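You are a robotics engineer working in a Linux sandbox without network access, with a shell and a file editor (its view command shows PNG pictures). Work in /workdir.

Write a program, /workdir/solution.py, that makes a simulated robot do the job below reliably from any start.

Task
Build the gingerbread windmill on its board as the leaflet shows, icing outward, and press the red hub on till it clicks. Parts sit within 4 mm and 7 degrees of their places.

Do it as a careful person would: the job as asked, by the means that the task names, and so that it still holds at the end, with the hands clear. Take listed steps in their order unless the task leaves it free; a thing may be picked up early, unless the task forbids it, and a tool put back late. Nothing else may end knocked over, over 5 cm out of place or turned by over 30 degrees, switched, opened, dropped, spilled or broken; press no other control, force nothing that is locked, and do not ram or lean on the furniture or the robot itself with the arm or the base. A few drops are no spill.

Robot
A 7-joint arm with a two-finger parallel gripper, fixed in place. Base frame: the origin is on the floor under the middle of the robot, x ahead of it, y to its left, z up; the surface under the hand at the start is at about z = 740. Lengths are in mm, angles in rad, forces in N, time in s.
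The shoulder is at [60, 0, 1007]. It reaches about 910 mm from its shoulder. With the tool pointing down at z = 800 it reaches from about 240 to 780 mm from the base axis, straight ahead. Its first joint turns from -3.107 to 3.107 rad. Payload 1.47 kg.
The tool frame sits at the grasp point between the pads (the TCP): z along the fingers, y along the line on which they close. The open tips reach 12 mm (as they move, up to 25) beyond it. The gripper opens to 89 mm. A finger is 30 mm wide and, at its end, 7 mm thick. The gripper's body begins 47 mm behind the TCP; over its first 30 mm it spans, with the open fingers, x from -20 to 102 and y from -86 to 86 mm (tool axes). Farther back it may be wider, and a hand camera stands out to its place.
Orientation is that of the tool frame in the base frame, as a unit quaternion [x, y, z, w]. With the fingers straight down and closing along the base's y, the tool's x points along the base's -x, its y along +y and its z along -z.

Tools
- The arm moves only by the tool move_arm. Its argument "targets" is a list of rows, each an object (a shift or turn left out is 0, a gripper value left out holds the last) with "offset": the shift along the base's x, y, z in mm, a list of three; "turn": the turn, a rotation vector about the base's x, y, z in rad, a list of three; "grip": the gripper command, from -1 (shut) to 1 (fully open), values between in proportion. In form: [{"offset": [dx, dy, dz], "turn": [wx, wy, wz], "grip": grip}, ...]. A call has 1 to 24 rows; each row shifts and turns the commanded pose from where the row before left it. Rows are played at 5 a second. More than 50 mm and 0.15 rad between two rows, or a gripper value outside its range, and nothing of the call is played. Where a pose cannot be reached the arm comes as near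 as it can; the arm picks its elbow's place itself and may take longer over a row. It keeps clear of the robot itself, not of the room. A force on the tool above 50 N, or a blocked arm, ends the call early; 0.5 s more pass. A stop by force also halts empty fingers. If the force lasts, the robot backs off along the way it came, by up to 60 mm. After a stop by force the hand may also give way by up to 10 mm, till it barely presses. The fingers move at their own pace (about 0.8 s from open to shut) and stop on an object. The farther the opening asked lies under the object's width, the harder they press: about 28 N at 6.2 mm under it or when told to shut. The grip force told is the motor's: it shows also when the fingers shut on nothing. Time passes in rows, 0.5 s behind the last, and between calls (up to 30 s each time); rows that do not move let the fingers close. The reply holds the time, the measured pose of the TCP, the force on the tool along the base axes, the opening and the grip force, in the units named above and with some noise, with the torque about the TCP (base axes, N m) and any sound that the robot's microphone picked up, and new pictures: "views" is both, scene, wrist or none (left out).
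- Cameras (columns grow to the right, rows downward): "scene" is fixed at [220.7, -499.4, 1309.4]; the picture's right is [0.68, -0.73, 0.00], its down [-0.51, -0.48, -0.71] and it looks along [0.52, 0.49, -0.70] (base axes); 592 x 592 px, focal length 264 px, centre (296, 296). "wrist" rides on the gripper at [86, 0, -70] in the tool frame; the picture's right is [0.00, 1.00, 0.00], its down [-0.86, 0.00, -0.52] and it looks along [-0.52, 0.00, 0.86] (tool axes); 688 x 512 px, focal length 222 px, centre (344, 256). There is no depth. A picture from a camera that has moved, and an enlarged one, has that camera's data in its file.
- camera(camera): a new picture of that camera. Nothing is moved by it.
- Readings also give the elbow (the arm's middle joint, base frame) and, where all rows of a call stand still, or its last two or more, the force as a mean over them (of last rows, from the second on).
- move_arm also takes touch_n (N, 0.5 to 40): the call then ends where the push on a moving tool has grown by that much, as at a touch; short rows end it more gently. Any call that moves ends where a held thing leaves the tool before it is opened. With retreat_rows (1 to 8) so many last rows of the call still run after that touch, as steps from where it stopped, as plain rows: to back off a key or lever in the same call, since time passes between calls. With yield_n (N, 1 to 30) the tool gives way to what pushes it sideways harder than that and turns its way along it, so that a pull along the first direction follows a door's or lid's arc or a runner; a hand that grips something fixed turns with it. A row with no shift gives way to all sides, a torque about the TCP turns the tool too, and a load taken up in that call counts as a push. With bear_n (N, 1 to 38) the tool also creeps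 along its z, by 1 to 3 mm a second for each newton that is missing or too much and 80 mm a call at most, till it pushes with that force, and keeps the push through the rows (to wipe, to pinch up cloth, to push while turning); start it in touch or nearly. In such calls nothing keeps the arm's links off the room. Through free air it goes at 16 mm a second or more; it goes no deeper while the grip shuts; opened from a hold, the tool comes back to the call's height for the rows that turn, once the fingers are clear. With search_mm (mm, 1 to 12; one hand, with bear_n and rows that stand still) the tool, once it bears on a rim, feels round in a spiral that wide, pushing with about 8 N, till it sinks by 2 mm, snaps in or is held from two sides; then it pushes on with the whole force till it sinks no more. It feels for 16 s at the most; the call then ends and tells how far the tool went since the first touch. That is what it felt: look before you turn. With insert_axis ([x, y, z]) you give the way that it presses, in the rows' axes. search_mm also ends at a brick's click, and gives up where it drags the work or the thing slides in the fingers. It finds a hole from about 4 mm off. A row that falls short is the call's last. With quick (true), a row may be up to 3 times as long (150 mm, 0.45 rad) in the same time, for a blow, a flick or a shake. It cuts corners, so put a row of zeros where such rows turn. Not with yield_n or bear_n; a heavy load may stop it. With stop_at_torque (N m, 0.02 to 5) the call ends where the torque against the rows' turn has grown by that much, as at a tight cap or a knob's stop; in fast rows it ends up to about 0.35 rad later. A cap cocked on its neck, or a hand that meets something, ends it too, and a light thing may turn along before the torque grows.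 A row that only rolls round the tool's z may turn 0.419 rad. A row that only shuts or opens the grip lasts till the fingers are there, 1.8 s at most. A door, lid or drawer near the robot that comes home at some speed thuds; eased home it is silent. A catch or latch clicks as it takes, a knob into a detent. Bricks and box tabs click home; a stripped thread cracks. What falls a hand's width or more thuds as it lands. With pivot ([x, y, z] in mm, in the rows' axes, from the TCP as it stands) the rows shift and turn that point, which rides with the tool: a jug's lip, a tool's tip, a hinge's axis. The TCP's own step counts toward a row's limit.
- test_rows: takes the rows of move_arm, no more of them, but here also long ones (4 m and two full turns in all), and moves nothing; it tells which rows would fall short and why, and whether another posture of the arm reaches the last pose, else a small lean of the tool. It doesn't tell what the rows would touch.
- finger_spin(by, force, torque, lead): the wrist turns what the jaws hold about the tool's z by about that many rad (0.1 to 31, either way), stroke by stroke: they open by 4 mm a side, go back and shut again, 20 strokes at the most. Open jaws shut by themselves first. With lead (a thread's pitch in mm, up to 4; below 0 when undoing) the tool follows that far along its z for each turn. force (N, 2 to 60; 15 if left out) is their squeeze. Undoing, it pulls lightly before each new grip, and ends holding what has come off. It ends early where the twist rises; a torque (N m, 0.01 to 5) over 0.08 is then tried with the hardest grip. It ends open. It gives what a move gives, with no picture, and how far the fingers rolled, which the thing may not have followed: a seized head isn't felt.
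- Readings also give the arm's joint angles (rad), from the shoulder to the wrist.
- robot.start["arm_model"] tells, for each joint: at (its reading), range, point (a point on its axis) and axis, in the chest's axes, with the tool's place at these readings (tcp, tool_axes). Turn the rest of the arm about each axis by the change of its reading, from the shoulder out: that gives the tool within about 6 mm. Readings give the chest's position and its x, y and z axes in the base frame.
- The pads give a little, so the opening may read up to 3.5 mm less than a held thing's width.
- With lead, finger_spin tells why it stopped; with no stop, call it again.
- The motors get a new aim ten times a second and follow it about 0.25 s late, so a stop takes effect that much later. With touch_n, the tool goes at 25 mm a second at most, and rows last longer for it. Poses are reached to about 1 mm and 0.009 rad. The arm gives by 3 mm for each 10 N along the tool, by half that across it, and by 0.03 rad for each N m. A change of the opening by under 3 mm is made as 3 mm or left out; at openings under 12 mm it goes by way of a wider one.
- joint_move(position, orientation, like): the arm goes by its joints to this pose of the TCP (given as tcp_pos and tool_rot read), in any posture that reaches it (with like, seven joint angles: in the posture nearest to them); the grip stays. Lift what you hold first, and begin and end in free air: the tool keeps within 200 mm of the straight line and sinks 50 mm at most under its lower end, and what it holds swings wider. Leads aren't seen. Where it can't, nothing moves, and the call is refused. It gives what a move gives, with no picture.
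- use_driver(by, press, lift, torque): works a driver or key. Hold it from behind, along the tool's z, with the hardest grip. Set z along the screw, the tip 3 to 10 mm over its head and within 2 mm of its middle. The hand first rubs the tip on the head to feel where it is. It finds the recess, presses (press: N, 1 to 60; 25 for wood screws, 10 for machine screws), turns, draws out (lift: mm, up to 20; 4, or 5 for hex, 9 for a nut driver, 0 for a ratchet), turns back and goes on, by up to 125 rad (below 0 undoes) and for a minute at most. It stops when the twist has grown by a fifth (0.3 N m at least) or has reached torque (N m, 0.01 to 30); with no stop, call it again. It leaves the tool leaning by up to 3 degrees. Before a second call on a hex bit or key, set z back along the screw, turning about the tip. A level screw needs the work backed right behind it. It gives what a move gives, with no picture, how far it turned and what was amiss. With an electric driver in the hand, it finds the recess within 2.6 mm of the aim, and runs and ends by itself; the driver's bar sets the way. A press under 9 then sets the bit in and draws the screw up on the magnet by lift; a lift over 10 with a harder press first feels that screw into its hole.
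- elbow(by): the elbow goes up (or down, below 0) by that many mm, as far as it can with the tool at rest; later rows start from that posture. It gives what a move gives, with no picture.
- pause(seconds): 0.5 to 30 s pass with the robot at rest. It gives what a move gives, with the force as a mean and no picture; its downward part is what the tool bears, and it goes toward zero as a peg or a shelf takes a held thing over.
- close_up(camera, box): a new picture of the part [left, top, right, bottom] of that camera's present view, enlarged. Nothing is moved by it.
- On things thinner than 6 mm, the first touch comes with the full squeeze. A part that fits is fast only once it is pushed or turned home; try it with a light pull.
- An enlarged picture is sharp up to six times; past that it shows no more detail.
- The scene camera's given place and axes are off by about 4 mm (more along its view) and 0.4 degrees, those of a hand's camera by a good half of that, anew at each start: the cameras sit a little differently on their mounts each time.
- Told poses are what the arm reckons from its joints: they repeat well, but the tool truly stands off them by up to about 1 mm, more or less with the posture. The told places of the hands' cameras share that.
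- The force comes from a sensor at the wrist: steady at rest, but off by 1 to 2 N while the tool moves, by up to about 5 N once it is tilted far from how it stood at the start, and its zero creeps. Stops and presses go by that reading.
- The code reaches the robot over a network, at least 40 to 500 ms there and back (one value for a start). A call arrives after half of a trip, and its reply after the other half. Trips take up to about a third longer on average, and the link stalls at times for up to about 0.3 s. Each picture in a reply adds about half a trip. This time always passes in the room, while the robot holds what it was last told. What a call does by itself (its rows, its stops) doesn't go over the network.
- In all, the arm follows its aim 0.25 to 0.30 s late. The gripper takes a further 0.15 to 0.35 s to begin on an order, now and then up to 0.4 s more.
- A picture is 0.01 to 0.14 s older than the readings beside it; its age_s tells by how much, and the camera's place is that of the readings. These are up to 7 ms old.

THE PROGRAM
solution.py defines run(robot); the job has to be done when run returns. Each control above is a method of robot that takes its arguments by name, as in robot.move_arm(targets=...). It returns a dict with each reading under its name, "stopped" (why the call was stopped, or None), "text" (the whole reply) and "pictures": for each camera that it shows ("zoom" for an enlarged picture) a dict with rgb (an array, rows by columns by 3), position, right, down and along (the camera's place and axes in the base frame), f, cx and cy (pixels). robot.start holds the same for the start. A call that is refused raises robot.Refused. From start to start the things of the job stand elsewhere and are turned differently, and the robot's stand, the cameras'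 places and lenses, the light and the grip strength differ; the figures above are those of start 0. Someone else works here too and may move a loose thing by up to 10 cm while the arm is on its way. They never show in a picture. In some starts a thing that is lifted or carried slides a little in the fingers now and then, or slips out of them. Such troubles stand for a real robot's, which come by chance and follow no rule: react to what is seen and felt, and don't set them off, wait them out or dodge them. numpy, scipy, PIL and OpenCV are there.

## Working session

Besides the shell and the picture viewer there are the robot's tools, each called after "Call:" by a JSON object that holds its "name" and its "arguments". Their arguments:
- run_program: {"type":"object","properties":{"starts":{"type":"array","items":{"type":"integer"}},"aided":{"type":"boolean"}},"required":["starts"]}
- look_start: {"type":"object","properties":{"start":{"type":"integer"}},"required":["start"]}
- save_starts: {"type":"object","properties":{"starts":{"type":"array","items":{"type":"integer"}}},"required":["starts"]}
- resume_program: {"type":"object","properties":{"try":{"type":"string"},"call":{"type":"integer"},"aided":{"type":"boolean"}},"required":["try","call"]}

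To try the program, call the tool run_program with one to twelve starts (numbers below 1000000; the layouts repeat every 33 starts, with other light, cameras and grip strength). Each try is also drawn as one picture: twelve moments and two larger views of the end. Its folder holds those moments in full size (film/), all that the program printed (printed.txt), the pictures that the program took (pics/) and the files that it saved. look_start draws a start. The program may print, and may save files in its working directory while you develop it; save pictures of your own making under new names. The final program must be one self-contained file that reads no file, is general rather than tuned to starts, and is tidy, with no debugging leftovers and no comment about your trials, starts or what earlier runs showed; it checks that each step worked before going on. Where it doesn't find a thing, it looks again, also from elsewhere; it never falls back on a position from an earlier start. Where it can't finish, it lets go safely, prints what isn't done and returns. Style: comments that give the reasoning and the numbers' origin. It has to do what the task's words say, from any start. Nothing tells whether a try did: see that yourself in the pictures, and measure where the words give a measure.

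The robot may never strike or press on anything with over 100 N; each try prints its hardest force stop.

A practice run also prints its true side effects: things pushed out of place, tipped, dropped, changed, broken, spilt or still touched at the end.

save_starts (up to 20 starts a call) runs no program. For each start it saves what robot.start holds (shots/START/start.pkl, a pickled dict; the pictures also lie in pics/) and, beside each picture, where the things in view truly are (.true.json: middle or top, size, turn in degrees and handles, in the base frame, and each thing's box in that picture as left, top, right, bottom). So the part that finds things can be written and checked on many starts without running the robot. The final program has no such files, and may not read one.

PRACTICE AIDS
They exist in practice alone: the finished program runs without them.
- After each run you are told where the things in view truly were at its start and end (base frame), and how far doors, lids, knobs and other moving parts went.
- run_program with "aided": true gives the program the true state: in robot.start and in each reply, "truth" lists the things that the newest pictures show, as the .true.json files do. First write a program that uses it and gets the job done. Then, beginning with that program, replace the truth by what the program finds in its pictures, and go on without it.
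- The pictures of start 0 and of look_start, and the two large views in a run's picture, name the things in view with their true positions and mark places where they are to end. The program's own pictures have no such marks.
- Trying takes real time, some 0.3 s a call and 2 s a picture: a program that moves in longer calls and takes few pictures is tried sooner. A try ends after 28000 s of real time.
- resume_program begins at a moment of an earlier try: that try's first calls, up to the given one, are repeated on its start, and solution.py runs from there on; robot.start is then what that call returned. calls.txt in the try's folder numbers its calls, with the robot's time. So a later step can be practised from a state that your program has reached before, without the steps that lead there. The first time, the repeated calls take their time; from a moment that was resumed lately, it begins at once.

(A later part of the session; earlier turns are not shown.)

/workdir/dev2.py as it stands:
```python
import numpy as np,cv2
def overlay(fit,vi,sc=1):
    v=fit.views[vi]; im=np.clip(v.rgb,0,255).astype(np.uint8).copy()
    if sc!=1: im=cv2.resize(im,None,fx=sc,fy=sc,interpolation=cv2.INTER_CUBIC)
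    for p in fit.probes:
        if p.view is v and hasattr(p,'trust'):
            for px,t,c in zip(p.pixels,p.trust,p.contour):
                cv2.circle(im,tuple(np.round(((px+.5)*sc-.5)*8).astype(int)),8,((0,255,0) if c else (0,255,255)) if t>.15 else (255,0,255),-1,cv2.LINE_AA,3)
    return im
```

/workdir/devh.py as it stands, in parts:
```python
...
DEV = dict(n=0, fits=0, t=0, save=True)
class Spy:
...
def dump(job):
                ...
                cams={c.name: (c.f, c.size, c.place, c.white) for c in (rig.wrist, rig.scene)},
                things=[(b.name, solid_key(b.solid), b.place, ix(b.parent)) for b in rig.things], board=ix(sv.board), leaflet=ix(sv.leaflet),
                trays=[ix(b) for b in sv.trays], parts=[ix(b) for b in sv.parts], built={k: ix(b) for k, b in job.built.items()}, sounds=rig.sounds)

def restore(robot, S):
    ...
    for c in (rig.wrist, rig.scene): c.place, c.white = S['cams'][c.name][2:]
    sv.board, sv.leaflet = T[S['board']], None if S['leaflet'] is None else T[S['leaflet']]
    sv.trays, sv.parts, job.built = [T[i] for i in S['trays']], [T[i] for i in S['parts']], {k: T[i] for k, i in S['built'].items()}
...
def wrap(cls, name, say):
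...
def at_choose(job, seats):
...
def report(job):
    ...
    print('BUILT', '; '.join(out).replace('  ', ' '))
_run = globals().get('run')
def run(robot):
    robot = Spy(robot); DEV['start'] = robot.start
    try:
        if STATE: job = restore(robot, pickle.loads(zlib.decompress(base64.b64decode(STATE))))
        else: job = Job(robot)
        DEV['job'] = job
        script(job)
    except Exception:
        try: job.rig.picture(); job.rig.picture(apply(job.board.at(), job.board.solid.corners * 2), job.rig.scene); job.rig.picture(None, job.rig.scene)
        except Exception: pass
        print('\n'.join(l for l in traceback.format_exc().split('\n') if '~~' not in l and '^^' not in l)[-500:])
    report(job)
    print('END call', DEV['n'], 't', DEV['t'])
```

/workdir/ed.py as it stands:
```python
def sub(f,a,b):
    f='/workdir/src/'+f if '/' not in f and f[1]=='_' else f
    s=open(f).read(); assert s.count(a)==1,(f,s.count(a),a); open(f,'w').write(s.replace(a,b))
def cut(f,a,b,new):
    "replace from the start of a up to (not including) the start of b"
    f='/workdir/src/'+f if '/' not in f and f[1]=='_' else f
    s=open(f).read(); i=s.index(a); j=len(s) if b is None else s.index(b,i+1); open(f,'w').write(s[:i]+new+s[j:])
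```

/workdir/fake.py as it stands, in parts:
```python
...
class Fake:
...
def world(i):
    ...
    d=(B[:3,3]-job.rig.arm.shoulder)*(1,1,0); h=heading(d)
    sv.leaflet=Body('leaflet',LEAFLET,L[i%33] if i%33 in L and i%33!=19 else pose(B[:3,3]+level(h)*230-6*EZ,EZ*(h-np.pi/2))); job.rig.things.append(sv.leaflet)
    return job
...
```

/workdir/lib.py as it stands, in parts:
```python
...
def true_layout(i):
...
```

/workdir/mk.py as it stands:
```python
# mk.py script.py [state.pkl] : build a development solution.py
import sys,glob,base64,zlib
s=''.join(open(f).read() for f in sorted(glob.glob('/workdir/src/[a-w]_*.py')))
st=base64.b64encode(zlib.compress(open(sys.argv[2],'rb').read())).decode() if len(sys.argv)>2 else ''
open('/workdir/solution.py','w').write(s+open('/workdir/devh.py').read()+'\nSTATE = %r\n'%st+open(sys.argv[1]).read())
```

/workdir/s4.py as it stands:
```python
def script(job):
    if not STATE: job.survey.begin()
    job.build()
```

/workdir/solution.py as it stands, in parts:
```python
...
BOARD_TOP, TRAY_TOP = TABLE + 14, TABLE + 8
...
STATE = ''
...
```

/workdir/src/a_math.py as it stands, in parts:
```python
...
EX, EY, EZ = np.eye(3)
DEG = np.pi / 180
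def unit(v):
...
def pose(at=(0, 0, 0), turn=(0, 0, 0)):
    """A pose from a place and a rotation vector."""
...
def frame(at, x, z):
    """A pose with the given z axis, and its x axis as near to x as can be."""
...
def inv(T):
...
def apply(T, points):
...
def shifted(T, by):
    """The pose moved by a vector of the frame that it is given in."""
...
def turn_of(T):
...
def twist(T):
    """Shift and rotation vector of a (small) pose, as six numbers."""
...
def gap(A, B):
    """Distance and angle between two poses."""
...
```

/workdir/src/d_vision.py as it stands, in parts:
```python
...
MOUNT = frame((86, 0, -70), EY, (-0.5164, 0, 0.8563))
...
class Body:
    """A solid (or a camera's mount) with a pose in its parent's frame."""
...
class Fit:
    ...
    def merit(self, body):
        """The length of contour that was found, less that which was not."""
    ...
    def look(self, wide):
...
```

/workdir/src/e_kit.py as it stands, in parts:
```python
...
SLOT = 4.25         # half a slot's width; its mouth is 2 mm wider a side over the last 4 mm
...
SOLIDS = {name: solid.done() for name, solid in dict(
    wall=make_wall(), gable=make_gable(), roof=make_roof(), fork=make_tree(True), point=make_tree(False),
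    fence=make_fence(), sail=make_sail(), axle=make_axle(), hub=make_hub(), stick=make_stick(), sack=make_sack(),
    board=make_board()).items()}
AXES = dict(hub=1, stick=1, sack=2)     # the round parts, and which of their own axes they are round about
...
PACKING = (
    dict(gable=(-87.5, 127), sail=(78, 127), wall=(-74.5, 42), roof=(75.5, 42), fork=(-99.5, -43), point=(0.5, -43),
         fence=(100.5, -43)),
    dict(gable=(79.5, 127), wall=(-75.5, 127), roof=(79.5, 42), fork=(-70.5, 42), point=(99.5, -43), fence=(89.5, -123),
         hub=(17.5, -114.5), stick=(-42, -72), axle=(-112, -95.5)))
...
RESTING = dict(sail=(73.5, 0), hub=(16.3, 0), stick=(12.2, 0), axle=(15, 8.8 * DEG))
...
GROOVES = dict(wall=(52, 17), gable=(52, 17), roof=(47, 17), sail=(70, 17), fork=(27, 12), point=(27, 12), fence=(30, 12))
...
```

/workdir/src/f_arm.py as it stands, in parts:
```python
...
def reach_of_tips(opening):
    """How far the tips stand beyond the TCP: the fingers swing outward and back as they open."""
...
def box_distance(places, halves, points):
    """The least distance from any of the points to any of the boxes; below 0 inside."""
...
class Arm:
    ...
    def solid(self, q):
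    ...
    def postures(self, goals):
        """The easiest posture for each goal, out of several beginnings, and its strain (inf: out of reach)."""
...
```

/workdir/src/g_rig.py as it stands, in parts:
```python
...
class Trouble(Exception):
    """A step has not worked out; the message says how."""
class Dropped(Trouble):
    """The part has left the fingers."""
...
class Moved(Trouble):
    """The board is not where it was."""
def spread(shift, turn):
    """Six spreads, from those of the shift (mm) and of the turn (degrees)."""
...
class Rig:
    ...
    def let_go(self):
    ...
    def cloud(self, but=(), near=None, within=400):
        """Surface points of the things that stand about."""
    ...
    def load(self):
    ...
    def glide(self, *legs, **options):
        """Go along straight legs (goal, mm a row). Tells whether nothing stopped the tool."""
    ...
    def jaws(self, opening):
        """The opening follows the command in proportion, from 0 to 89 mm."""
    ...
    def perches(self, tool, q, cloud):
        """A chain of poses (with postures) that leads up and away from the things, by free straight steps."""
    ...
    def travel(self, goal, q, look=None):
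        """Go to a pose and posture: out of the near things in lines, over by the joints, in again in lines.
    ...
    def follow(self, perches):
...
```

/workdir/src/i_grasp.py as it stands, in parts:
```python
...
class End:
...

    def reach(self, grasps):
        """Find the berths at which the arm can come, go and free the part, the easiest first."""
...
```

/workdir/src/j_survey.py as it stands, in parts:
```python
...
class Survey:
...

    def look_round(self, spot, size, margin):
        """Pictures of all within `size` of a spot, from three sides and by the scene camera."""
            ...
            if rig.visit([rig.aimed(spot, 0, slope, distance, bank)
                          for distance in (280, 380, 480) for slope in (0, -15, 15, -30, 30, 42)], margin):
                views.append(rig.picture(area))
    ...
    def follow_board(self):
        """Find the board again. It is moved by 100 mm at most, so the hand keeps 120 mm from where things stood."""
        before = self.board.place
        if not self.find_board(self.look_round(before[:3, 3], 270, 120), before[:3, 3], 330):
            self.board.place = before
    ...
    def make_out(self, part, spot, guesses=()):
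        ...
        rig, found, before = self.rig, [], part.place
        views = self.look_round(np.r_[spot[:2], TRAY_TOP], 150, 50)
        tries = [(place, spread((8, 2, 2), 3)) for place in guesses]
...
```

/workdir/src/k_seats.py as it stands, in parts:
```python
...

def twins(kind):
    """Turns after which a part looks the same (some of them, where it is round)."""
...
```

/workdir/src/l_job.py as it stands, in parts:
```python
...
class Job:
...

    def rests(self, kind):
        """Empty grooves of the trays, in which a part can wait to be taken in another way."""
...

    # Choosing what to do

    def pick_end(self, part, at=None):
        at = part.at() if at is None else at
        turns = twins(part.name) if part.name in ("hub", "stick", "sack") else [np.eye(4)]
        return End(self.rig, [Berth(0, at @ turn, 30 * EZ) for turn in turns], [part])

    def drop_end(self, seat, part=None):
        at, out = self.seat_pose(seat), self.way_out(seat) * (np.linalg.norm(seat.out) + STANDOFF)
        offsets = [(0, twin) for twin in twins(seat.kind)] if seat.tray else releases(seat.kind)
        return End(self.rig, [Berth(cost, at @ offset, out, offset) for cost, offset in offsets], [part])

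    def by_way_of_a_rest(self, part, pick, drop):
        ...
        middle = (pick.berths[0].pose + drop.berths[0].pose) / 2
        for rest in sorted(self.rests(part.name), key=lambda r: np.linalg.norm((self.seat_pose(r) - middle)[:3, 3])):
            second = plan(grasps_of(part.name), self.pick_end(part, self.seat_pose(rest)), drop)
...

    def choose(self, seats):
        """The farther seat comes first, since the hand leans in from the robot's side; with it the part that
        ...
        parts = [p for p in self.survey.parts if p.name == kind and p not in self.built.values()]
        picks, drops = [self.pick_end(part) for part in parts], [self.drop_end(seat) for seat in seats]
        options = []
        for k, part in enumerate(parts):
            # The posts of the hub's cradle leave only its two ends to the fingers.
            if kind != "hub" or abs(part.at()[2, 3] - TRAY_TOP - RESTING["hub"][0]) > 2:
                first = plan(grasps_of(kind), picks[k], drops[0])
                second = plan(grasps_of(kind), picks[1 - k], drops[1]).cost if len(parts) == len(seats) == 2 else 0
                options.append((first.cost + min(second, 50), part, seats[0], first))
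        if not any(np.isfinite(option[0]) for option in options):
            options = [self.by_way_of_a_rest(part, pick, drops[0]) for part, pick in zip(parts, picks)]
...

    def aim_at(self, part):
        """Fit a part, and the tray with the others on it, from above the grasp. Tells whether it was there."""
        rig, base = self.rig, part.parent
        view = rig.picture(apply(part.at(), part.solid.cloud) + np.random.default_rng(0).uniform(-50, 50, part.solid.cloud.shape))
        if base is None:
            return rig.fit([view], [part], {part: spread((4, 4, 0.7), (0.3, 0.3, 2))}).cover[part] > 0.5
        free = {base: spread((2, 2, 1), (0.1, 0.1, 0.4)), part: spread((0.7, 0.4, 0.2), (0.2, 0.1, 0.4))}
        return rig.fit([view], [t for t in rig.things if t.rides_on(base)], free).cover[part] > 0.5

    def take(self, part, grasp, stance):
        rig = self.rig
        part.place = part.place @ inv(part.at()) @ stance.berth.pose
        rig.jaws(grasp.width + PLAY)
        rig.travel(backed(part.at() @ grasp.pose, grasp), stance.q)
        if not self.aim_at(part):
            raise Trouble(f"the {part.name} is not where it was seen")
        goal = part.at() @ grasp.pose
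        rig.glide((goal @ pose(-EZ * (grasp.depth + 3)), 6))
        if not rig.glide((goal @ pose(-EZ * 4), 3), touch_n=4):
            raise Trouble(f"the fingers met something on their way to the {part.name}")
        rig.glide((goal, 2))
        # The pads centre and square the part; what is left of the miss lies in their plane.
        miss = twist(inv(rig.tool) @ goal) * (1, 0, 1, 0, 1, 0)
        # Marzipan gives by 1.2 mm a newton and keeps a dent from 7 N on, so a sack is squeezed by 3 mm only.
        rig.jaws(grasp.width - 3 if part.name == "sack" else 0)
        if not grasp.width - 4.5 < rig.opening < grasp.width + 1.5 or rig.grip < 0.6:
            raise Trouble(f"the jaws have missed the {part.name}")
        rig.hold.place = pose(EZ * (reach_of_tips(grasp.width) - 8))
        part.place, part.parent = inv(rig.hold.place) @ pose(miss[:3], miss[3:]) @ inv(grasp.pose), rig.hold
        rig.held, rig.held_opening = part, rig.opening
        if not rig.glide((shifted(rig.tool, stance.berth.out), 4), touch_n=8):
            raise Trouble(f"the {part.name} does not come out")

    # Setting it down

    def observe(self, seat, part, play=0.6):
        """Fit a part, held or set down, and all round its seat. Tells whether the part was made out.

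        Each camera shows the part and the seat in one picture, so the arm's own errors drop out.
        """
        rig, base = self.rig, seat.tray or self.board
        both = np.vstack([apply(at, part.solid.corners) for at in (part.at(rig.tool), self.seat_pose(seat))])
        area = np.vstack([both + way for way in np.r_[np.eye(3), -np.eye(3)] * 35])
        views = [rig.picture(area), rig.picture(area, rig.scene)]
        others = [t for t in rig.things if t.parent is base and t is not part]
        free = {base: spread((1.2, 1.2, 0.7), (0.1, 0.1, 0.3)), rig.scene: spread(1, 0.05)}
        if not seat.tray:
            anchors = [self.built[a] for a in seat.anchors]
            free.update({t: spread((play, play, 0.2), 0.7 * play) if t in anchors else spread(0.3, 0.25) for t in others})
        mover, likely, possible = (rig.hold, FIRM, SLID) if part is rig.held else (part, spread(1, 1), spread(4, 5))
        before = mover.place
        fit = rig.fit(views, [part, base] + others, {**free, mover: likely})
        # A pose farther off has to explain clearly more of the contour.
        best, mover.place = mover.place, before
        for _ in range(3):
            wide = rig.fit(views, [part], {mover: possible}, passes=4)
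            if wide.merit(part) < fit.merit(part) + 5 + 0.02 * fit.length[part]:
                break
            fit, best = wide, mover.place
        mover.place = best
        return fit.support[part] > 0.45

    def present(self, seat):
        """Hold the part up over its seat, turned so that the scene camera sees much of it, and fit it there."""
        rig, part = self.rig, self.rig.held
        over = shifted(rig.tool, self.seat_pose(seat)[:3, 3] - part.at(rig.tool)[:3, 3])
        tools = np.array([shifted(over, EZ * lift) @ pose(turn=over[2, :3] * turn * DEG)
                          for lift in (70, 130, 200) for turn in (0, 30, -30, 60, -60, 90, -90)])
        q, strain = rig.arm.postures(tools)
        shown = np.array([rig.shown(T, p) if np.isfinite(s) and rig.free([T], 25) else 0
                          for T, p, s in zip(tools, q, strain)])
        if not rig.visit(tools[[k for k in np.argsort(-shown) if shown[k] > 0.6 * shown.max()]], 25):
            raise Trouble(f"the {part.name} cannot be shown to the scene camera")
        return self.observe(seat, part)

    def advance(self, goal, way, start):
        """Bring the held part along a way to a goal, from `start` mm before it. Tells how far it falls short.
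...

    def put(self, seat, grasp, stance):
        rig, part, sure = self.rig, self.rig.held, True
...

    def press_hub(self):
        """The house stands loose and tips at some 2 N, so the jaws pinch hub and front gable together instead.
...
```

```bash
cd /workdir; python3 - <<'E'
from ed import *
f='l_job.py'
cut(f,'    def rests(self','    # Choosing what','''    def misfit(self, seat, part):
        """How far a part is off its place, as a share of the 4 mm and 7 degrees that are allowed."""
        at, shares = inv(self.board.at()) @ part.at(), []
        for twin in twins(seat.kind):
            off = inv(seat.pose @ twin) @ at
            axis = AXES.get(seat.kind)
            angle = np.linalg.norm(turn_of(off)) if axis is None else np.arccos(min(off[axis, axis], 1))
            shares.append(max(np.linalg.norm(apply(off, part.solid.middle) - part.solid.middle) / 4, angle / (7 * DEG)))
        return min(shares)

    def rests(self, kind):
        """Free places on the trays, where a part can wait to be taken in another way."""
        for tray, packing in zip(self.survey.trays, PACKING):
            for place, height in resting_places(packing, kind):
                middle = apply(tray.at() @ place, SOLIDS[kind].middle)
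                others = self.rig.cloud([self.board] + self.survey.trays, middle, 150)
                room = (SOLIDS[kind].high - SOLIDS[kind].low)[None] / 2
                if box_distance((tray.at() @ place @ pose(SOLIDS[kind].middle))[None], room, others) > 5:
                    yield Seat("rest", kind, place, height * EZ, [], tray)

''')
cut(f,'    def pick_end(','    def drop_end(','''    def pick_end(self, part, at=None):
        at, out = part.at() if at is None else at, 30 * EZ
        for seat in SEATS.values():     # a part that sits amiss comes out the way that it went in
            depth = np.linalg.norm(seat.out)
            if seat.kind == part.name and gap(self.board.at() @ seat.pose, at)[0] < min(depth, 55) + 15:
                out = self.way_out(seat) * (depth + STANDOFF)
        turns = twins(part.name) if part.name in AXES else [np.eye(4)]
        return End(self.rig, [Berth(0, at @ turn, out) for turn in turns], [part])

''')
cut(f,'    def choose(','        picks, drops =','''    def loose(self, kind):
        return [part for part in self.survey.parts if part.name == kind and part not in self.built.values()]

    def choose(self, seats):
        """The farther seat comes first, since the hand leans in from the robot's side; with it the part that
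        leaves an easy second one. A part that lies amiss on the board goes before all, to its nearest seat."""
        seats = sorted(seats, key=lambda seat: -gap(self.seat_pose(seat), pose(self.rig.arm.shoulder))[0])
        kind = seats[0].kind
        parts = self.loose(kind)
        if amiss := [part for part in parts if part.parent is self.board][:1]:
            parts, seats = amiss, [min(seats, key=lambda seat: gap(self.seat_pose(seat), amiss[0].at())[0])]
''')
cut(f,'            # The posts of the hub','        if not any(np.isfinite','''            first = plan(grasps_of(kind), picks[k], drops[0])
            second = plan(grasps_of(kind), picks[1 - k], drops[1]).cost if len(parts) == len(seats) == 2 else 0
            options.append((first.cost + min(second, 50), part, seats[0], first))
''')
sub(f,'''        for k, part in enumerate(parts):
''','''        for k, part in enumerate(parts):
            if kind == "hub" and abs(part.at()[2, 3] - TRAY_TOP - RESTING["hub"][0]) < 2:
                continue        # the posts of its cradle leave only its two ends to the fingers
''')
cut(f,'    def aim_at(','    # Setting it down','''    def aim_at(self, part):
        """Fit a part, and all else on its tray, from just above the grasp. Tells whether it was there."""
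        rig, base = self.rig, part.parent
        middle = apply(part.at(), part.solid.middle)
        view = rig.picture(apply(part.at(), part.solid.corners) + 50 * np.sign(apply(part.at(), part.solid.corners) - middle))
        if base is None or part.name == "sack":
            upward = np.abs(part.at()[2, :3])
            fit = rig.fit([view], [part], {part: spread(3 - 2.3 * upward, 0.5 + 3 * upward)})
        else:
            fit = rig.fit([view], self.survey.riders(base),
                          {base: spread((2, 2, 1), (0.1, 0.1, 0.4)), part: spread((0.7, 0.4, 0.2), (0.2, 0.1, 0.4))})
        return fit.cover[part] > 0.5 and fit.support[part] > 0.4

    def take(self, part, grasp, stance):
        rig = self.rig
        part.place = part.place @ inv(part.at()) @ stance.berth.pose
        rig.jaws(grasp.width + PLAY)
        rig.travel(backed(part.at() @ grasp.pose, grasp), stance.q)
        if not self.aim_at(part):
            raise Trouble(f"the {part.name} is not where it was seen")
        goal = part.at() @ grasp.pose
        rig.glide((goal @ pose(-EZ * (grasp.depth + 3)), 6))
        if not rig.glide((goal @ pose(-EZ * 3), 3), (goal, 1.5), touch_n=3.5):
            self.back_off(grasp)
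            raise Trouble(f"the fingers met something on their way to the {part.name}")
        # The pads centre and square the part; what is left of the miss lies in their plane.
        miss = twist(inv(rig.tool) @ goal) * (1, 0, 1, 0, 1, 0)
        # Marzipan gives by 1.2 mm a newton and keeps a dent from 7 N on, so a sack is squeezed by 3.5 mm only.
        rig.jaws(grasp.width - 3.5 if part.name == "sack" else 0)
        if not grasp.width - 5 < rig.opening < grasp.width + 1.5 or rig.grip < 0.6:
            self.back_off(grasp)
            raise Trouble(f"the jaws have missed the {part.name}")
        rig.hold.place = pose(EZ * (reach_of_tips(grasp.width) - 8))
        part.place, part.parent = inv(rig.hold.place) @ pose(miss[:3], miss[3:]) @ inv(grasp.pose), rig.hold
        rig.held, rig.held_opening = part, rig.opening
        if not rig.glide((shifted(rig.tool, stance.berth.out), 4), touch_n=8):
            rig.glide((goal, 4), touch_n=3)
            self.back_off(grasp)
            raise Trouble(f"the {part.name} does not come out")

    def back_off(self, grasp):
        """Let go of what is held, and draw the fingers back from round it."""
        if self.rig.held:
            self.rig.let_go()
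        self.rig.jaws(grasp.width + PLAY)
        self.rig.glide((backed(self.rig.tool, grasp), 5))

''')
cut(f,'    def observe(','    def advance(','''    def observe(self, seat, part, play=0.6):
        """Fit a part, held or set down, and all round its seat. Tells whether the part was made out.

        Each camera shows the part and the seat in one picture, so the arm's own errors drop out.
        """
        rig, base = self.rig, seat.tray or self.board
        both = np.vstack([apply(at, part.solid.corners) for at in (part.at(rig.tool), self.seat_pose(seat))])
        area = np.vstack([both + way for way in np.r_[np.eye(3), -np.eye(3)] * 35])
        views = [rig.picture(area), rig.picture(area, rig.scene)]
        others = [t for t in rig.things if t.parent is base and t is not part]
        free = {base: spread((1.2, 1.2, 0.7), (0.1, 0.1, 0.3)), rig.scene: spread(1, 0.05)}
        if not seat.tray:
            anchors = [self.built[a] for a in seat.anchors]
            free.update({t: spread((play, play, 0.2), 0.7 * play) if t in anchors else spread(0.3, 0.25) for t in others})
        mover, likely, possible = (rig.hold, FIRM, SLID) if part is rig.held else (part, spread(1, 1), spread(4, 5))
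        before = {body: body.place for body in [mover, *free]}
        fit = rig.fit(views, [part, base] + others, {**free, mover: likely})
        if not seat.tray and fit.support[base] < 0.4:
            for body, body.place in before.items():
                pass
            raise Moved("the board is not where it was")
        # A pose farther off has to explain clearly more of the contour. A held part may also have swung round.
        best = mover.place
        for swung in (0, 20, -20, 45, -45, 70, -70):
            if swung and (fit.support[part] > 0.6 or part is not rig.held):
                break
            mover.place = before[mover] @ pose(turn=EY * swung * DEG)
            for _ in range(3):
                wide = rig.fit(views, [part], {mover: possible}, passes=4)
                if wide.merit(part) < fit.merit(part) + 5 + 0.02 * fit.length[part]:
                    break
                fit, best = wide, mover.place
        mover.place = best if fit.support[part] > 0.45 else before[mover]
        return fit.support[part] > 0.45

    def present(self, seat):
        """Hold the part up over its seat, turned so that the scene camera sees much of it, and fit it there."""
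        rig, part = self.rig, self.rig.held
        over = shifted(rig.tool, self.seat_pose(seat)[:3, 3] - part.at(rig.tool)[:3, 3])
        inward = unit((rig.arm.shoulder - over[:3, 3]) * (1, 1, 0))
        tools = np.array([shifted(over, EZ * lift + inward * near) @ pose(turn=over[2, :3] * turn * DEG)
                          for lift, near in ((70, 0), (130, 0), (200, 0), (130, 100), (200, 200))
                          for turn in (0, 30, -30, 60, -60, 90, -90)])
        q, strain = rig.arm.postures(tools)
        shown = np.array([rig.shown(T, p) if np.isfinite(s) and rig.free([T], 25) else 0
                          for T, p, s in zip(tools, q, strain)])
        rig.visit(tools[[k for k in np.argsort(-shown) if shown[k] > 0.6 * shown.max()]], 25)
        if not self.observe(seat, part) and rig.grip < 0.6:
            raise Dropped(f"the {rig.let_go().name} is no longer in the fingers")

''')
cut(f,'    def put(','    def press_hub(','''    def insert(self, seat, grasp, stance):
        """One attempt at bringing the held part into a seat. Tells whether it got there."""
        rig, part = self.rig, self.rig.held
        rig.travel(shifted(stance.berth.pose, stance.berth.out) @ grasp.pose, stance.q,
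                   None if seat.tray else self.survey.watch_board)
        seen = self.observe(seat, part)
        slid = np.linalg.norm(apply(part.at(grasp.pose), part.solid.corners) - part.solid.corners, axis=1).max()
        if not seen or slid > 5:
            return False
        goal, way = self.seat_pose(seat) @ stance.berth.tag, self.way_out(seat)
        depth = np.linalg.norm(seat.out)
        before = shifted(goal, way * (depth + 6)) @ inv(part.at(np.eye(4)))
        rig.glide((before, 3))
        if self.advance(goal, way, depth + 2) < 2:
            return True
        rig.glide((shifted(before, way * (STANDOFF - 6)), 3))
        return False

    def reconsider(self, seats, grasp):
        """The first of the seats that the part can go into the way it is held now, with that grasp and a stance."""
        part = self.rig.held
        body = apply(part.at(np.eye(4)), part.solid.cloud)
        top = body[np.abs(body[:, 0]) < 20, 2].min(initial=0)
        grasp = grasp._replace(pose=inv(part.at(np.eye(4))), depth=reach_of_tips(grasp.width) - top)
        for seat in seats:
            drop = self.drop_end(seat, part)
            drop.reach([grasp])
            if drop.stance(grasp).berth:
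                return seat, grasp, drop.stance(grasp)
        raise Trouble(f"the {part.name} sits too badly in the fingers to be set down")

    def put(self, seat, grasp, stance):
        """Set the held part into a seat; if it will not go in, into a rest, to be taken anew."""
        part = self.rig.held
        for attempt in range(8):
            try:
                if attempt:
                    self.present(seat)
                    seat, grasp, stance = self.reconsider([seat] * (attempt != 4) + [*self.rests(part.name)], grasp)
                if self.insert(seat, grasp, stance):
                    break
            except Moved:
                self.survey.follow_board()
            except NoWay as trouble:
                print(f"Trying again: {trouble}")
        else:
            raise Trouble(f"the {part.name} does not go into any place")
        self.back_off(grasp)
        base = seat.tray or self.board
        part.place, part.parent = inv(base.at()) @ self.seat_pose(seat), base
        if not self.observe(seat, part):
            raise Trouble(f"the {part.name} is not seen where it was set down")

''')
cut(f,'        for _ in range(3):\n            if "snap"',None,'''        for _ in range(4):
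            rig.jaws(56 + PLAY)
            if not rig.visit([astride(45, side) for side in (1, -1)], margin=3):
                raise Trouble("the arm cannot get over the hub")
            side = min((1, -1), key=lambda s: gap(rig.tool, astride(45, s))[1])
            try:
                self.observe(seat, hub)
                rig.glide((astride(36, side), 4))
                if rig.glide((astride(6, side), 3), touch_n=3):
                    rig.jaws(0)
                rig.jaws(56 + PLAY)
                rig.glide((astride(45, side), 5))
                self.observe(seat, hub, play=1.2)
            except Moved:
                self.survey.follow_board()
            if self.clicked():
                return
        raise Trouble("the hub has not clicked")

    def clicked(self):
        return any("snap" in sound or "click" in sound for sound in self.rig.sounds)

    # The whole job

    def carry(self, seats):
        """Bring one part toward one of the seats. Whatever goes wrong, the part is found again and its pose known."""
        rig = self.rig
        part, seat, way = self.choose(seats)
        rested = part.at()
        try:
            self.take(part, way.grasp, way.pick)
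            self.put(seat, way.grasp, way.drop)
        except Trouble as trouble:
            if rig.held:
                raise
            print(f"Trying again: {trouble}")
            spot = apply(part.at(), part.solid.middle)
            if isinstance(trouble, Dropped):
                self.back_off(way.grasp)
            if isinstance(trouble, Moved):
                self.survey.follow_board()
            part.place, part.parent = rested, None
            self.survey.locate(part, spot, [rested, self.seat_pose(seat)])
        for seat in seats:
            if self.misfit(seat, part) < 1:
                self.built[seat.name] = part

    def gather_sacks(self, count):
        """The sacks stand or lie anywhere and were seen from afar at best, so each gets a close look."""
        while len(self.loose("sack")) < count:
            self.survey.add(Body("sack", SOLIDS["sack"], pose(self.board.at()[:3, 3] - 100 * EZ)))
        for sack in self.loose("sack"):
            self.survey.locate(sack, sack.at()[:3, 3])

    def build(self):
        for step in STEPS:
            for attempt in itertools.count():
                seats = [seat for seat in step if seat.name not in self.built]
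                if not seats:
                    break
                if attempt == 6 * len(step):
                    raise Trouble(f"the {seats[0].name} does not stay in its place")
                if attempt == 0 and seats[0].kind == "sack":
                    self.gather_sacks(len(seats))
                self.carry(seats)
            if step[0].kind == "hub" and not self.clicked():
                self.press_hub()
''')
sub(f,'''            for body, body.place in before.items():
                pass
''','''            for body, place in before.items():
                body.place = place
''')
sub('k_seats.py','''def twins(kind):''','''def resting_places(packing, kind):
    """Poses in which a tray can take a part, and how high the part has to be lifted out of each."""
    if kind == "sack":      # two lanes between the grooves are bare on either tray
        return [(pose((x, y, 0)), 3) for x in (-110, 0, 110) for y in (0, 85)]
    if kind in ("axle", "stick"):
        return [(rack_pose(packing, kind), 14)] if kind in packing else []
    places = []
    for groove, way in itertools.product(sorted(set(packing) & set(GROOVES)), (0, np.pi)):
        spot, (half, height) = pose((*packing[groove], 0), EZ * way), GROOVES[groove]
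        if kind == "hub":       # it lies on the edges of the two rails
            places.append((spot @ pose(EZ * (height + np.sqrt(12 ** 2 - SLOT ** 2)), EZ * np.pi / 2) @ pose(8 * EY), 3))
        elif GROOVES[kind][1] >= height and (kind != "sail" or groove == "sail"):
            places.append((spot @ pose(EZ * RESTING.get(kind, (0,))[0]), height))
    return places


def twins(kind):''')
sub('i_grasp.py','''    def reach(self, grasps):''','''    def reach(self, grasps):''')
E
grep -n "id(g" src/i_grasp.py | head; cat v/t9a.txt v/t9b.txt | sort -n | tail -5
```

```text
90:        grasps, arm = [g for g in grasps if id(g) not in self.reachable], self.rig.arm
105:            self.reachable[id(grasp)] = sorted(found[k * len(self.berths):][:len(self.berths)], key=lambda s: s.cost)
108:        return self.reachable[id(grasp)][0].cost
112:        if id(grasp) not in self.best:
114:            for stance in self.reachable[id(grasp)]:
121:            self.best[id(grasp)] = best
122:        return self.best[id(grasp)]
25 71s !! back gable; !! right fork; !! left fork
26 36s 
29 51s 
30 53s gable fron 2.8
31 42s 
```

```bash
cd /workdir; python3 - <<'E'
from ed import *
f='l_job.py'
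sub(f,'''    def rests(self, kind):
        """Free places on the trays, where a part can wait to be taken in another way."""
        for tray, packing in zip(self.survey.trays, PACKING):
            for place, height in resting_places(packing, kind):
                middle = apply(tray.at() @ place, SOLIDS[kind].middle)
                others = self.rig.cloud([self.board] + self.survey.trays, middle, 150)
                room = (SOLIDS[kind].high - SOLIDS[kind].low)[None] / 2
                if box_distance((tray.at() @ place @ pose(SOLIDS[kind].middle))[None], room, others) > 5:
                    yield Seat("rest", kind, place, height * EZ, [], tray)
''','''    def rests(self, part):
        """Free places on the trays, where a part can wait to be taken in another way."""
        solid, others = part.solid, self.rig.cloud([part, self.board] + self.survey.trays)
        for tray, packing in zip(self.survey.trays, PACKING):
            for place, height in resting_places(packing, part.name):
                box = tray.at() @ place @ pose(solid.middle)
                if box_distance(box[None], (solid.high - solid.low)[None] / 2, others) > 5:
                    yield Seat("rest", part.name, place, height * EZ, [], tray)
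''')
sub(f,'sorted(self.rests(part.name),','sorted(self.rests(part),')
sub(f,'[*self.rests(part.name)]','[*self.rests(part)]')
sub(f,'''            spot = apply(part.at(), part.solid.middle)
            if isinstance(trouble, Dropped):
                self.back_off(way.grasp)
            if isinstance(trouble, Moved):
                self.survey.follow_board()
            part.place, part.parent = rested, None
            self.survey.locate(part, spot, [rested, self.seat_pose(seat)])
''','''            if isinstance(trouble, Dropped):
                self.back_off(way.grasp)
            if isinstance(trouble, Moved):
                self.survey.follow_board()
            last, part.place, part.parent = part.at(), rested, None
            self.survey.locate(part, apply(last, part.solid.middle), [rested, last, self.seat_pose(seat)])
''')
open('src/'+f,'a').write('''
    def inspect(self):
        """A last look from all sides. Tells which parts are off their places, and frees those that can be set anew."""
        rig, board, amiss = self.rig, self.board, []
        views = self.survey.look_round(board.at()[:3, 3], 170)
        if not self.survey.board_stays(views[0]):
            self.survey.follow_board()
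            views = self.survey.look_round(board.at()[:3, 3], 170)
        rig.fit(views, self.survey.riders(board), {board: spread((2, 2, 1), (0.1, 0.1, 0.5)), rig.scene: spread(1, 0.05)})
        for name, part in list(self.built.items()):
            fit = rig.fit(views, [part], {part: spread(1, 1)})
            gone = fit.length[part] > 100 and fit.support[part] < 0.3 and fit.cover[part] < 0.5
            if gone or self.misfit(SEATS[name], part) > 1:
                amiss.append(name)
                if part.name in ("stick", "point", "fence", "sack"):    # nothing rests on these
                    self.survey.locate(part, apply(part.at(), part.solid.middle), [part.at()])
                    if self.misfit(SEATS[name], part) > 1:
                        del self.built[name]
        return amiss

    def withdraw(self):
        """Lower what is still held onto a tray till it touches, let go, and take the hand up out of the way."""
        rig = self.rig
        if part := rig.held:
            middle = apply(part.at(rig.tool), part.solid.middle)
            rig.visit([shifted(rig.tool, apply(tray.at(), (x, 0, height)) - middle)
                       for height in (150, 220) for tray in self.survey.trays for x in (-100, 0, 100)])
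            rig.glide((shifted(rig.tool, -400 * EZ), 5), touch_n=2)
            rig.let_go()
            rig.jaws(rig.opening + 2 * PLAY)
        rig.follow(rig.perches(rig.tool, rig.q, rig.cloud()[::3])[1:4])
''')
sub('j_survey.py','''    def look_round(self, spot, size, margin):''','''    def look_round(self, spot, size):''')
sub('j_survey.py','''for distance in (280, 380, 480) for slope in (0, -15, 15, -30, 30, 42)], margin):''','''for distance in size + np.array([130, 230, 330]) for slope in (0, -15, 15, -30, 30, 42)], 50):''')
sub('j_survey.py','''"""Find the board again. It is moved by 100 mm at most, so the hand keeps 120 mm from where things stood."""''','''"""Find the board again, with all that stands on it; someone may have moved it by up to 100 mm."""''')
sub('j_survey.py','270, 120)','270)')
sub('j_survey.py','150, 50)','150)')
open('src/m_run.py','w').write('''

def run(robot):
    job, amiss = Job(robot), []
    try:
        job.survey.begin()
        for _ in range(3):
            job.build()
            amiss = job.inspect()
            if len(job.built) == len(SEATS):
                break
    except (Trouble, robot.Refused) as trouble:
        print(f"Giving up: {trouble}")
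    try:
        job.withdraw()
    except (Trouble, robot.Refused) as trouble:
        print(f"The hand could not be taken clear: {trouble}")
    undone = [f"{name} not in its place" for name in SEATS if name in amiss or name not in job.built]
    undone += [] if job.clicked() else ["hub not clicked on"]
    print("Not done: " + ", ".join(undone) if undone else "The windmill is built, and the hub has clicked.")
''')
f='./devh.py'
sub(f,'''board=ix(sv.board), leaflet=ix(sv.leaflet),''','''board=ix(sv.board),''')
sub(f,'''sv.board, sv.leaflet = T[S['board']], None if S['leaflet'] is None else T[S['leaflet']]''','''sv.board = T[S['board']]''')
cut(f,'_run = globals()',None,'''_run = globals().get('run')
_Job = Job
wrap(Survey, 'locate', lambda s, p, spot, *a: ' LOCATE %s near %s #%d' % (p.name, spot.round(), DEV['n']))
wrap(Survey, 'follow_board', lambda s: ' FOLLOW BOARD #%d' % DEV['n'])
wrap(Job, 'inspect', lambda j: at_choose(j, [SEATS['stick']._replace(name='inspect')]))
def run(robot):
    global Job
    robot = Spy(robot); DEV['start'] = robot.start
    job = restore(robot, pickle.loads(zlib.decompress(base64.b64decode(STATE)))) if STATE else _Job(robot)
    DEV['job'] = job
    if STATE: job.survey.begin = lambda: None
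    def whole():
        global Job
        Job = lambda r: job
        _run(robot)
    try:
        script(job, whole)
    except Exception:
        try: job.rig.picture(); job.rig.picture(apply(job.board.at(), job.board.solid.corners * 2), job.rig.scene); job.rig.picture(None, job.rig.scene)
        except Exception: pass
        print('\\n'.join(l for l in traceback.format_exc().split('\\n') if '~~' not in l and '^^' not in l)[-900:])
    report(job)
    print('END call', DEV['n'], 't', DEV['t'])
''')
open('s4.py','w').write('def script(job, whole):\n    whole()\n')
sub('./fake.py',"""    sv.leaflet=Body(""","""    job.leaflet=sv.leaflet=Body(""")
E
cat > t12.py <<'E'
# survey finding on saved survey pictures
from lib import *
import types
for i in map(int,sys.argv[1:]) if (sys:=__import__('sys')) else 0:
    S=pickle.load(open(f'runs/010_start{i}/S.pkl','rb')); print(type(S),len(S), [type(x) for x in S[0]] if isinstance(S,list) else S.keys()); break
E
python3 t12.py 2; grep -l "S.pkl" *.py; cat t3.py | head -40
```

```text
<class 'list'> 3 [<class 'str'>, <class 'str'>, <class 'str'>, <class 'str'>, <class 'str'>, <class 'str'>, <class 'str'>, <class 'str'>, <class 'str'>]
t1.py
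t12.py
from t2 import *
import cProfile,pstats
job=world(0)
for step in STEPS[:2]:
    for seat in step:
        part=[p for p in job.survey.parts if p.name==seat.kind and p not in job.built.values()][0]
        part.place,part.parent=seat.pose,job.board; job.built[seat.name]=part
part=[p for p in job.survey.parts if p.name=='axle'][0]
rig=job.rig; cloud=rig.cloud(but=[part]); G=grasps_of('axle'); print(len(G),len(cloud))
S=stances(rig,G[:60],job.picks(part))
for g,s in list(zip(G,S))[:60:3]:
    T=s[0].berth.pose@g.pose
    print('%.2f'%g.cost,g.pose[:3,3],g.pose[:3,0],'strain %.2f'%s[0].cost,s[0].q,'room %.1f %.1f'%(rig.hand_room(T,34,cloud),rig.hand_room(T,24,cloud)))
print(part.at()[:3,3])
```

```bash
cd /workdir; cat t1.py | head -30; ls runs/023_start1/*.pkl | head -8
```

```text
from lib import *
from dev2 import overlay
ims=[]
for s in (2,3,9,12,17,20,22,25,27,31):
    Ps=pickle.load(open(f'runs/010_start{s}/S.pkl','rb')); t=time.time()
    mount=Body('m',None,MOUNT,HAND); H=[Body('hand',hand_solid(89),np.eye(4),HAND)]
    V=[View(p,mount,None,89) for p in Ps]
    B,tr,sk=true_layout(s); b=Body('b',SOLIDS['board'],B)
    px=np.vstack([v.rgb[(o==0)&(st==STUFFS.index('icing'))] for v in V for _,o,st in [v.render([b]+H)]]); w=np.median(px,0)
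    V=[View(p,mount,None,89,w/185) for p in Ps]
    ch=Chart(V,lambda v:H,B[:3,3],750,8)
    R=[ch.search(tray_marks(PACKING[k]),748,72,2,250) for k in (0,1)]
    pair=max((p for p in itertools.product(*R) if gap(p[0][1],p[1][1])[0]>250),key=lambda p:p[0][0]+p[1][0])
    T=[Body('t',TRAYS[k],pair[k][1]) for k in (0,1)]; Pp=[[Body(n,SOLIDS[n],rack_pose(PACKING[k],n),T[k]) for n in PACKING[k]] for k in (0,1)]
    al=H+T+Pp[0]+Pp[1]+[b]
    for k in (0,1):
        f=Fit(V,[T[k]]+Pp[k],{T[k]:spread((6,6,1),(0,0,2.5))},lambda v:al); print(s,'tray %.2f'%pair[k][0],twist(inv(tr[k])@T[k].place)[[0,1,2,5]]*[1,1,1,57],np.array(list(f.support.values())))
    ch=Chart(V,lambda v:al,B[:3,3],750,8)
    r=ch.search(leaflet_marks(),748,72,3,150); out=[]
    for a,P_ in r:
        L=Body('l',LEAFLET,P_); f=Fit(V,[L],{L:spread((15,10,1),(0,0,3))},lambda v:al); out.append((f.support[L]*min(1,f.length[L]/400),a,L,f))
    print('   leaf',['%.2f %.2f %s'%(a,c,(twist(inv(B)@L.place)[[0,1,5]]*[1,1,57]).round()) for a,c,L,f in out])
    _,_,L,f=max(out,key=lambda o:o[0]+o[1]); ims.append(overlay(f,1)[:300])
    ch4=Chart(V,lambda v:H+Pp[0]+Pp[1]+[L],B[:3,3],750,4)
    r=ch4.search(sack_marks(),744,1,4,30); print('   sack',['%.2f %d'%(a,min(np.hypot(*(T[:2,3]-q['centre'][:2])) for q in sk)) for a,T in r],round(time.time()-t,1))
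mont(ims,3,'v/a.png',.8)
runs/023_start1/fit001.pkl
runs/023_start1/fit002.pkl
runs/023_start1/fit003.pkl
runs/023_start1/fit004.pkl
runs/023_start1/fit005.pkl
runs/023_start1/fit006.pkl
runs/023_start1/fit007.pkl
runs/023_start1/fit008.pkl
```

```bash
cd /workdir; cat > t12.py <<'E'
# survey finding on saved survey pictures
from fake import *
for i in map(int,sys.argv[1:]):
    Ps=pickle.load(open(f'runs/010_start{i}/S.pkl','rb')); job=Job(Fake(i)); rig=job.rig; sv=job.survey; t=time.time()
    V=[rig.view(p,rig.wrist,frame(p['position'],p['right'],p['along'])@inv(MOUNT),rig.q) for p in Ps]
    rig.things=[sv.board]; ok=[sv.find_board(V,rig.arm.shoulder,900),sv.find_trays(V),sv.find_leaflet(V)]
    B,tr,sk=true_layout(i); open_=sv.trays+[sv.board]
    chart=Chart(V,lambda v:[t for t in rig.hiding(v) if t not in open_],B[:3,3],750,4); out=[]
    for k,att in enumerate(attitudes('sack')):
        out.append(['%.2f %d'%(a,min(np.hypot(*(T[:2,3]-q['centre'][:2])) for q in sk)) for a,T in chart.search(part_marks('sack',att),746,36 if k else 1,4,30)])
    print(i,ok,twist(inv(B)@sv.board.place)[[0,1,5]],[q['centre'][2] for q in sk],out,'%.0fs'%(time.time()-t))
E
export OMP_NUM_THREADS=1 OPENBLAS_NUM_THREADS=1; python3 t12.py 2 3 9 12 17 > v/b.txt & python3 t12.py 20 22 25 27 31; wait; cat v/b.txt
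```

```text
20 [True, True, True] [-0.33 -1.48 -0.  ] [759.0, 754.0] [['0.56 1', '0.43 1', '0.30 37', '0.22 708'], ['0.53 6', '0.45 1', '0.36 24', '0.22 31']] 10s
22 [True, True, True] [2.38 0.42 0.  ] [754.0, 767.0] [['0.58 1', '0.27 7', '0.17 53', '0.16 155'], ['0.48 7', '0.45 6', '0.29 24', '0.26 36']] 9s
25 [True, True, True] [-3.12  1.67  0.  ] [759.0, 759.0] [['0.53 2', '0.53 5', '0.27 112', '0.20 49'], ['0.50 11', '0.50 12', '0.36 18', '0.35 19']] 10s
27 [True, True, True] [-0.6   6.43  0.  ] [767.0, 759.0] [['0.64 6', '0.42 7', '0.20 67', '0.17 143'], ['0.57 10', '0.44 16', '0.39 16', '0.32 20']] 10s
31 [True, True, True] [2.04 3.33 0.01] [767.0, 767.0] [['0.76 3', '0.64 4', '0.17 96', '0.14 488'], ['0.58 7', '0.56 7', '0.33 24', '0.30 24']] 9s
2 [True, True, True] [ 0.62 -0.47 -0.  ] [767.0, 759.0] [['0.67 8', '0.65 3', '0.24 97', '0.18 128'], ['0.58 12', '0.56 6', '0.37 24', '0.35 21']] 10s
3 [True, True, True] [-0.07  1.36 -0.  ] [759.0, 767.0] [['0.44 11', '0.37 2', '0.19 34', '0.15 59'], ['0.46 15', '0.45 5', '0.34 14', '0.26 25']] 10s
9 [True, True, True] [ 0.24  0.9  -0.01] [759.0, 754.0] [['0.47 7', '0.44 5', '0.19 92', '0.18 126'], ['0.48 3', '0.47 16', '0.38 17', '0.29 30']] 10s
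12 [True, True, True] [ 2.21 -2.04  0.  ] [767.0, 759.0] [['0.59 3', '0.33 9', '0.10 97', '0.09 90'], ['0.49 12', '0.43 18', '0.36 15', '0.31 15']] 8s
17 [True, True, True] [-3.03  0.05  0.  ] [767.0, 759.0] [['0.66 5', '0.50 5', '0.18 182', '0.17 207'], ['0.54 13', '0.50 14', '0.40 15', '0.32 18']] 9s
```

```bash
cd /workdir
grep "^==" runs/023_start4/printed.txt | tail -3; grep "^==" runs/023_start1/printed.txt | tail -2; ls runs/023_start4/state*| tail -30 | tr '\n' ' '; python3 mk.py s4.py runs/023_start4/$(ls runs/023_start4 | grep state_ | sort -t_ -k2 -n | tail -1); python3 -c "import solution"
```

```text
== left fence at call 532 t 827
== sack at call 559 t 866
== left sack at call 585 t 912
== left fence at call 528 t 876
== sack at call 555 t 922
runs/023_start4/state_128.pkl runs/023_start4/state_160.pkl runs/023_start4/state_191.pkl runs/023_start4/state_229.pkl runs/023_start4/state_256.pkl runs/023_start4/state_298.pkl runs/023_start4/state_325.pkl runs/023_start4/state_364.pkl runs/023_start4/state_391.pkl runs/023_start4/state_40.pkl runs/023_start4/state_418.pkl runs/023_start4/state_445.pkl runs/023_start4/state_475.pkl runs/023_start4/state_505.pkl runs/023_start4/state_532.pkl runs/023_start4/state_559.pkl runs/023_start4/state_585.pkl runs/023_start4/state_66.pkl runs/023_start4/state_93.pkl 
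```

```bash
cd /workdir; python3 mk.py s4.py runs/023_start4/state_559.pkl
```

```text
(no output)
```

Call:
{"name": "resume_program", "arguments": {"try": "023_start4", "call": 559}}

```text
start 4: the program ran to its end; ended at 1070 s after 112 calls; force stops 0; side effects: gm sack0 broken; picture: runs/024_start4/film.png
truly, at the start (base frame, mm): iced windmill board middle [492.0, 255.0, 750.0], turned -44.0 degrees; gingerbread wall middle [251.0, 589.0, 798.0], turned -40.0 degrees; gingerbread gable middle [296.0, 662.0, 823.0], turned -40.0 degrees; gingerbread roof middle [365.0, 492.0, 785.0], turned -40.0 degrees; forked gingerbread tree middle [177.0, 541.0, 784.0], turned -40.0 degrees; pointed gingerbread tree middle [253.0, 476.0, 794.0], turned -40.0 degrees; gingerbread fence middle [329.0, 411.0, 769.0], turned -40.0 degrees; marzipan sack middle [107.0, 388.0, 759.0], turned -27.0 degrees; gingerbread wall middle [761.0, 141.0, 798.0], turned -43.0 degrees; gingerbread gable middle [875.0, 36.0, 823.0], turned -43.0 degrees; gingerbread roof middle [817.0, -27.0, 785.0], turned -43.0 degrees; forked gingerbread tree middle [707.0, 75.0, 784.0], turned -43.0 degrees; pointed gingerbread tree middle [774.0, -103.0, 794.0], turned -43.0 degrees; gingerbread fence middle [713.0, -155.0, 769.0], turned -43.0 degrees; marzipan sack middle [266.0, 411.0, 767.0], turned 149.0 degrees; gingerbread sail cross middle [422.0, 555.0, 822.0], turned -40.0 degrees
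truly, at the end (base frame, mm): iced windmill board middle [492.0, 255.0, 750.0], turned -44.0 degrees; gingerbread wall middle [538.0, 253.0, 804.0], turned 46.0 degrees; gingerbread gable middle [489.0, 251.0, 829.0], turned -44.0 degrees; gingerbread roof middle [537.0, 255.0, 882.0], turned 46.0 degrees; forked gingerbread tree middle [601.0, 212.0, 790.0], turned 136.0 degrees; pointed gingerbread tree middle [600.0, 211.0, 800.0], turned -134.0 degrees; gingerbread fence middle [514.0, 129.0, 775.0], turned 137.0 degrees; marzipan sack middle [414.0, 216.0, 773.0], turned 141.0 degrees; gingerbread wall middle [489.0, 300.0, 804.0], turned -134.0 degrees; gingerbread gable middle [539.0, 303.0, 829.0], turned 136.0 degrees; gingerbread roof middle [491.0, 300.0, 882.0], turned -134.0 degrees; forked gingerbread tree middle [444.0, 363.0, 790.0], turned 136.0 degrees; pointed gingerbread tree middle [445.0, 363.0, 800.0], turned -134.0 degrees; gingerbread fence middle [366.0, 272.0, 775.0], turned -44.0 degrees; marzipan sack middle [457.0, 174.0, 773.0], turned -16.0 degrees; gingerbread sail cross middle [468.0, 230.0, 871.0], turned 136.0 degrees
c0.61 0.4s
   left -0.3 open 23.7
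  fit45 #658 sack[0.9 0.5 0.0 0.1 -0.3 -0.1] | sup sack 0.63/239 c0.89 board 0.85/2713 c0.98 1.2s
  fit46 #658 sack[1.4 0.6 0.0 0.5 -1.2 -0.0] | sup sack 0.67/239 c0.89 0.4s
  fit47 #658 sack[-0.1 -0.0 -0.0 -0.1 0.1 -1.2] | sup sack 0.67/247 c0.89 0.4s
== inspect at call 659 t 1041
  fit48 #670 board[0.0 -0.2 -0.5 -0.0 -0.0 -0.0] | sup board 0.76/1711 c0.96 gable 0.65/100 c0.76 0.6s
  fit49 #670 board[0.4 -0.3 -0.0 0.0 -0.1 0.0] | sup board 0.76/6758 c0.95 gable 0.75/316 c0.68 2.6s
  fit50 #670 wall[-0.2 0.0 0.0 0.0 -0.4 -0.3] | sup wall 0.81/492 c0.64 0.6s
  fit51 #670 wall[0.1 -0.1 0.2 -0.1 -0.3 -0.2] | sup wall 0.73/711 c0.69 0.6s
  fit52 #670 gable[-0.3 -0.3 0.4 0.0 -0.2 0.3] | sup gable 0.66/562 c0.61 0.6s
  fit53 #670 gable[0.0 -0.3 0.1 -0.1 0.1 -0.1] | sup gable 0.75/319 c0.69 0.6s
  fit54 #670 axle[-0.0 -0.0 0.0 0.0 0.0 -0.0] | sup axle 0.54/34 c0.39 0.5s
  fit55 #670 sail[-0.0 0.5 0.2 0.2 -0.1 0.4] | sup sail 0.72/2779 c0.30 0.6s
  fit56 #670 hub[0.2 0.1 -0.2 0.0 0.0 0.1] | sup hub 0.89/38 c0.69 0.5s
  fit57 #670 roof[0.5 0.3 -0.2 0.3 -0.5 -0.0] | sup roof 0.94/3513 c0.52 0.7s
  fit58 #670 roof[0.0 0.1 0.4 0.6 0.1 0.5] | sup roof 0.91/3149 c0.54 0.7s
  fit59 #670 stick[-0.3 -0.2 0.0 0.5 0.0 0.0] | sup stick 0.77/1025 c0.85 0.7s
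  fit60 #670 fork[-0.3 -0.6 -0.1 0.0 -0.2 0.1] | sup fork 0.49/369 c0.38 0.6s
  fit61 #670 fork[0.4 0.0 -0.3 0.0 -0.0 -0.4] | sup fork 0.54/772 c0.34 0.6s
  fit62 #670 point[-1.2 0.1 0.5 -0.4 0.7 -0.0] | sup point 0.47/1073 c0.35 0.6s
  fit63 #670 point[-0.3 -0.3 -0.6 -0.1 0.3 -0.4] | sup point 0.54/1539 c0.39 0.7s
  fit64 #670 fence[-0.5 -0.4 -0.3 -0.7 0.2 0.1] | sup fence 0.58/800 c0.32 0.6s
  fit65 #670 fence[-0.1 -0.4 -0.5 -0.4 0.3 -0.2] | sup fence 0.68/327 c0.41 0.5s
  fit66 #670 sack[-0.6 -0.3 -0.3 0.3 -0.1 0.0] | sup sack 0.78/156 c0.85 0.5s
  fit67 #670 sack[0.0 -0.1 0.2 -0.2 0.3 -0.0] | sup sack 0.81/258 c0.89 0.5s
The windmill is built, and the hub has clicked.
BUILT right wall [0.4 0.1 0.1] 0; left wall [0.4 1. 0.2] 0; back gable [0.9 1.5 1. ] 0; front gable [0.6 1.2 0.1] 1; axle [ 0.3 -0.2 0.1] 1; sail [ 0.1 -0.5 -1.5] 1; hub [ 0.4 -0.6 -1.3] 1; right roof [0.2 1.4 1.1] 0; left roof [1. 1.8 1.2] 0; stick [0.4 0.7 1. ] 0; right fork [ 0.1 -0.9 -0.3] 0; left fork [-0.6 0.6 -0.3] 1; right point [ 0.8 -1.9 0.1] 0; left point [-0.2 0.3 -0.4] 1; right fence [-0. -0.3 -0.7] 1; left fence [ 0.3 -0. -0.6] 1; right sack [ 0.4 -0.9 -0.4] 0; left sack [1.1 0.4 0.2] 1
END call 671 t 1069.9
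```

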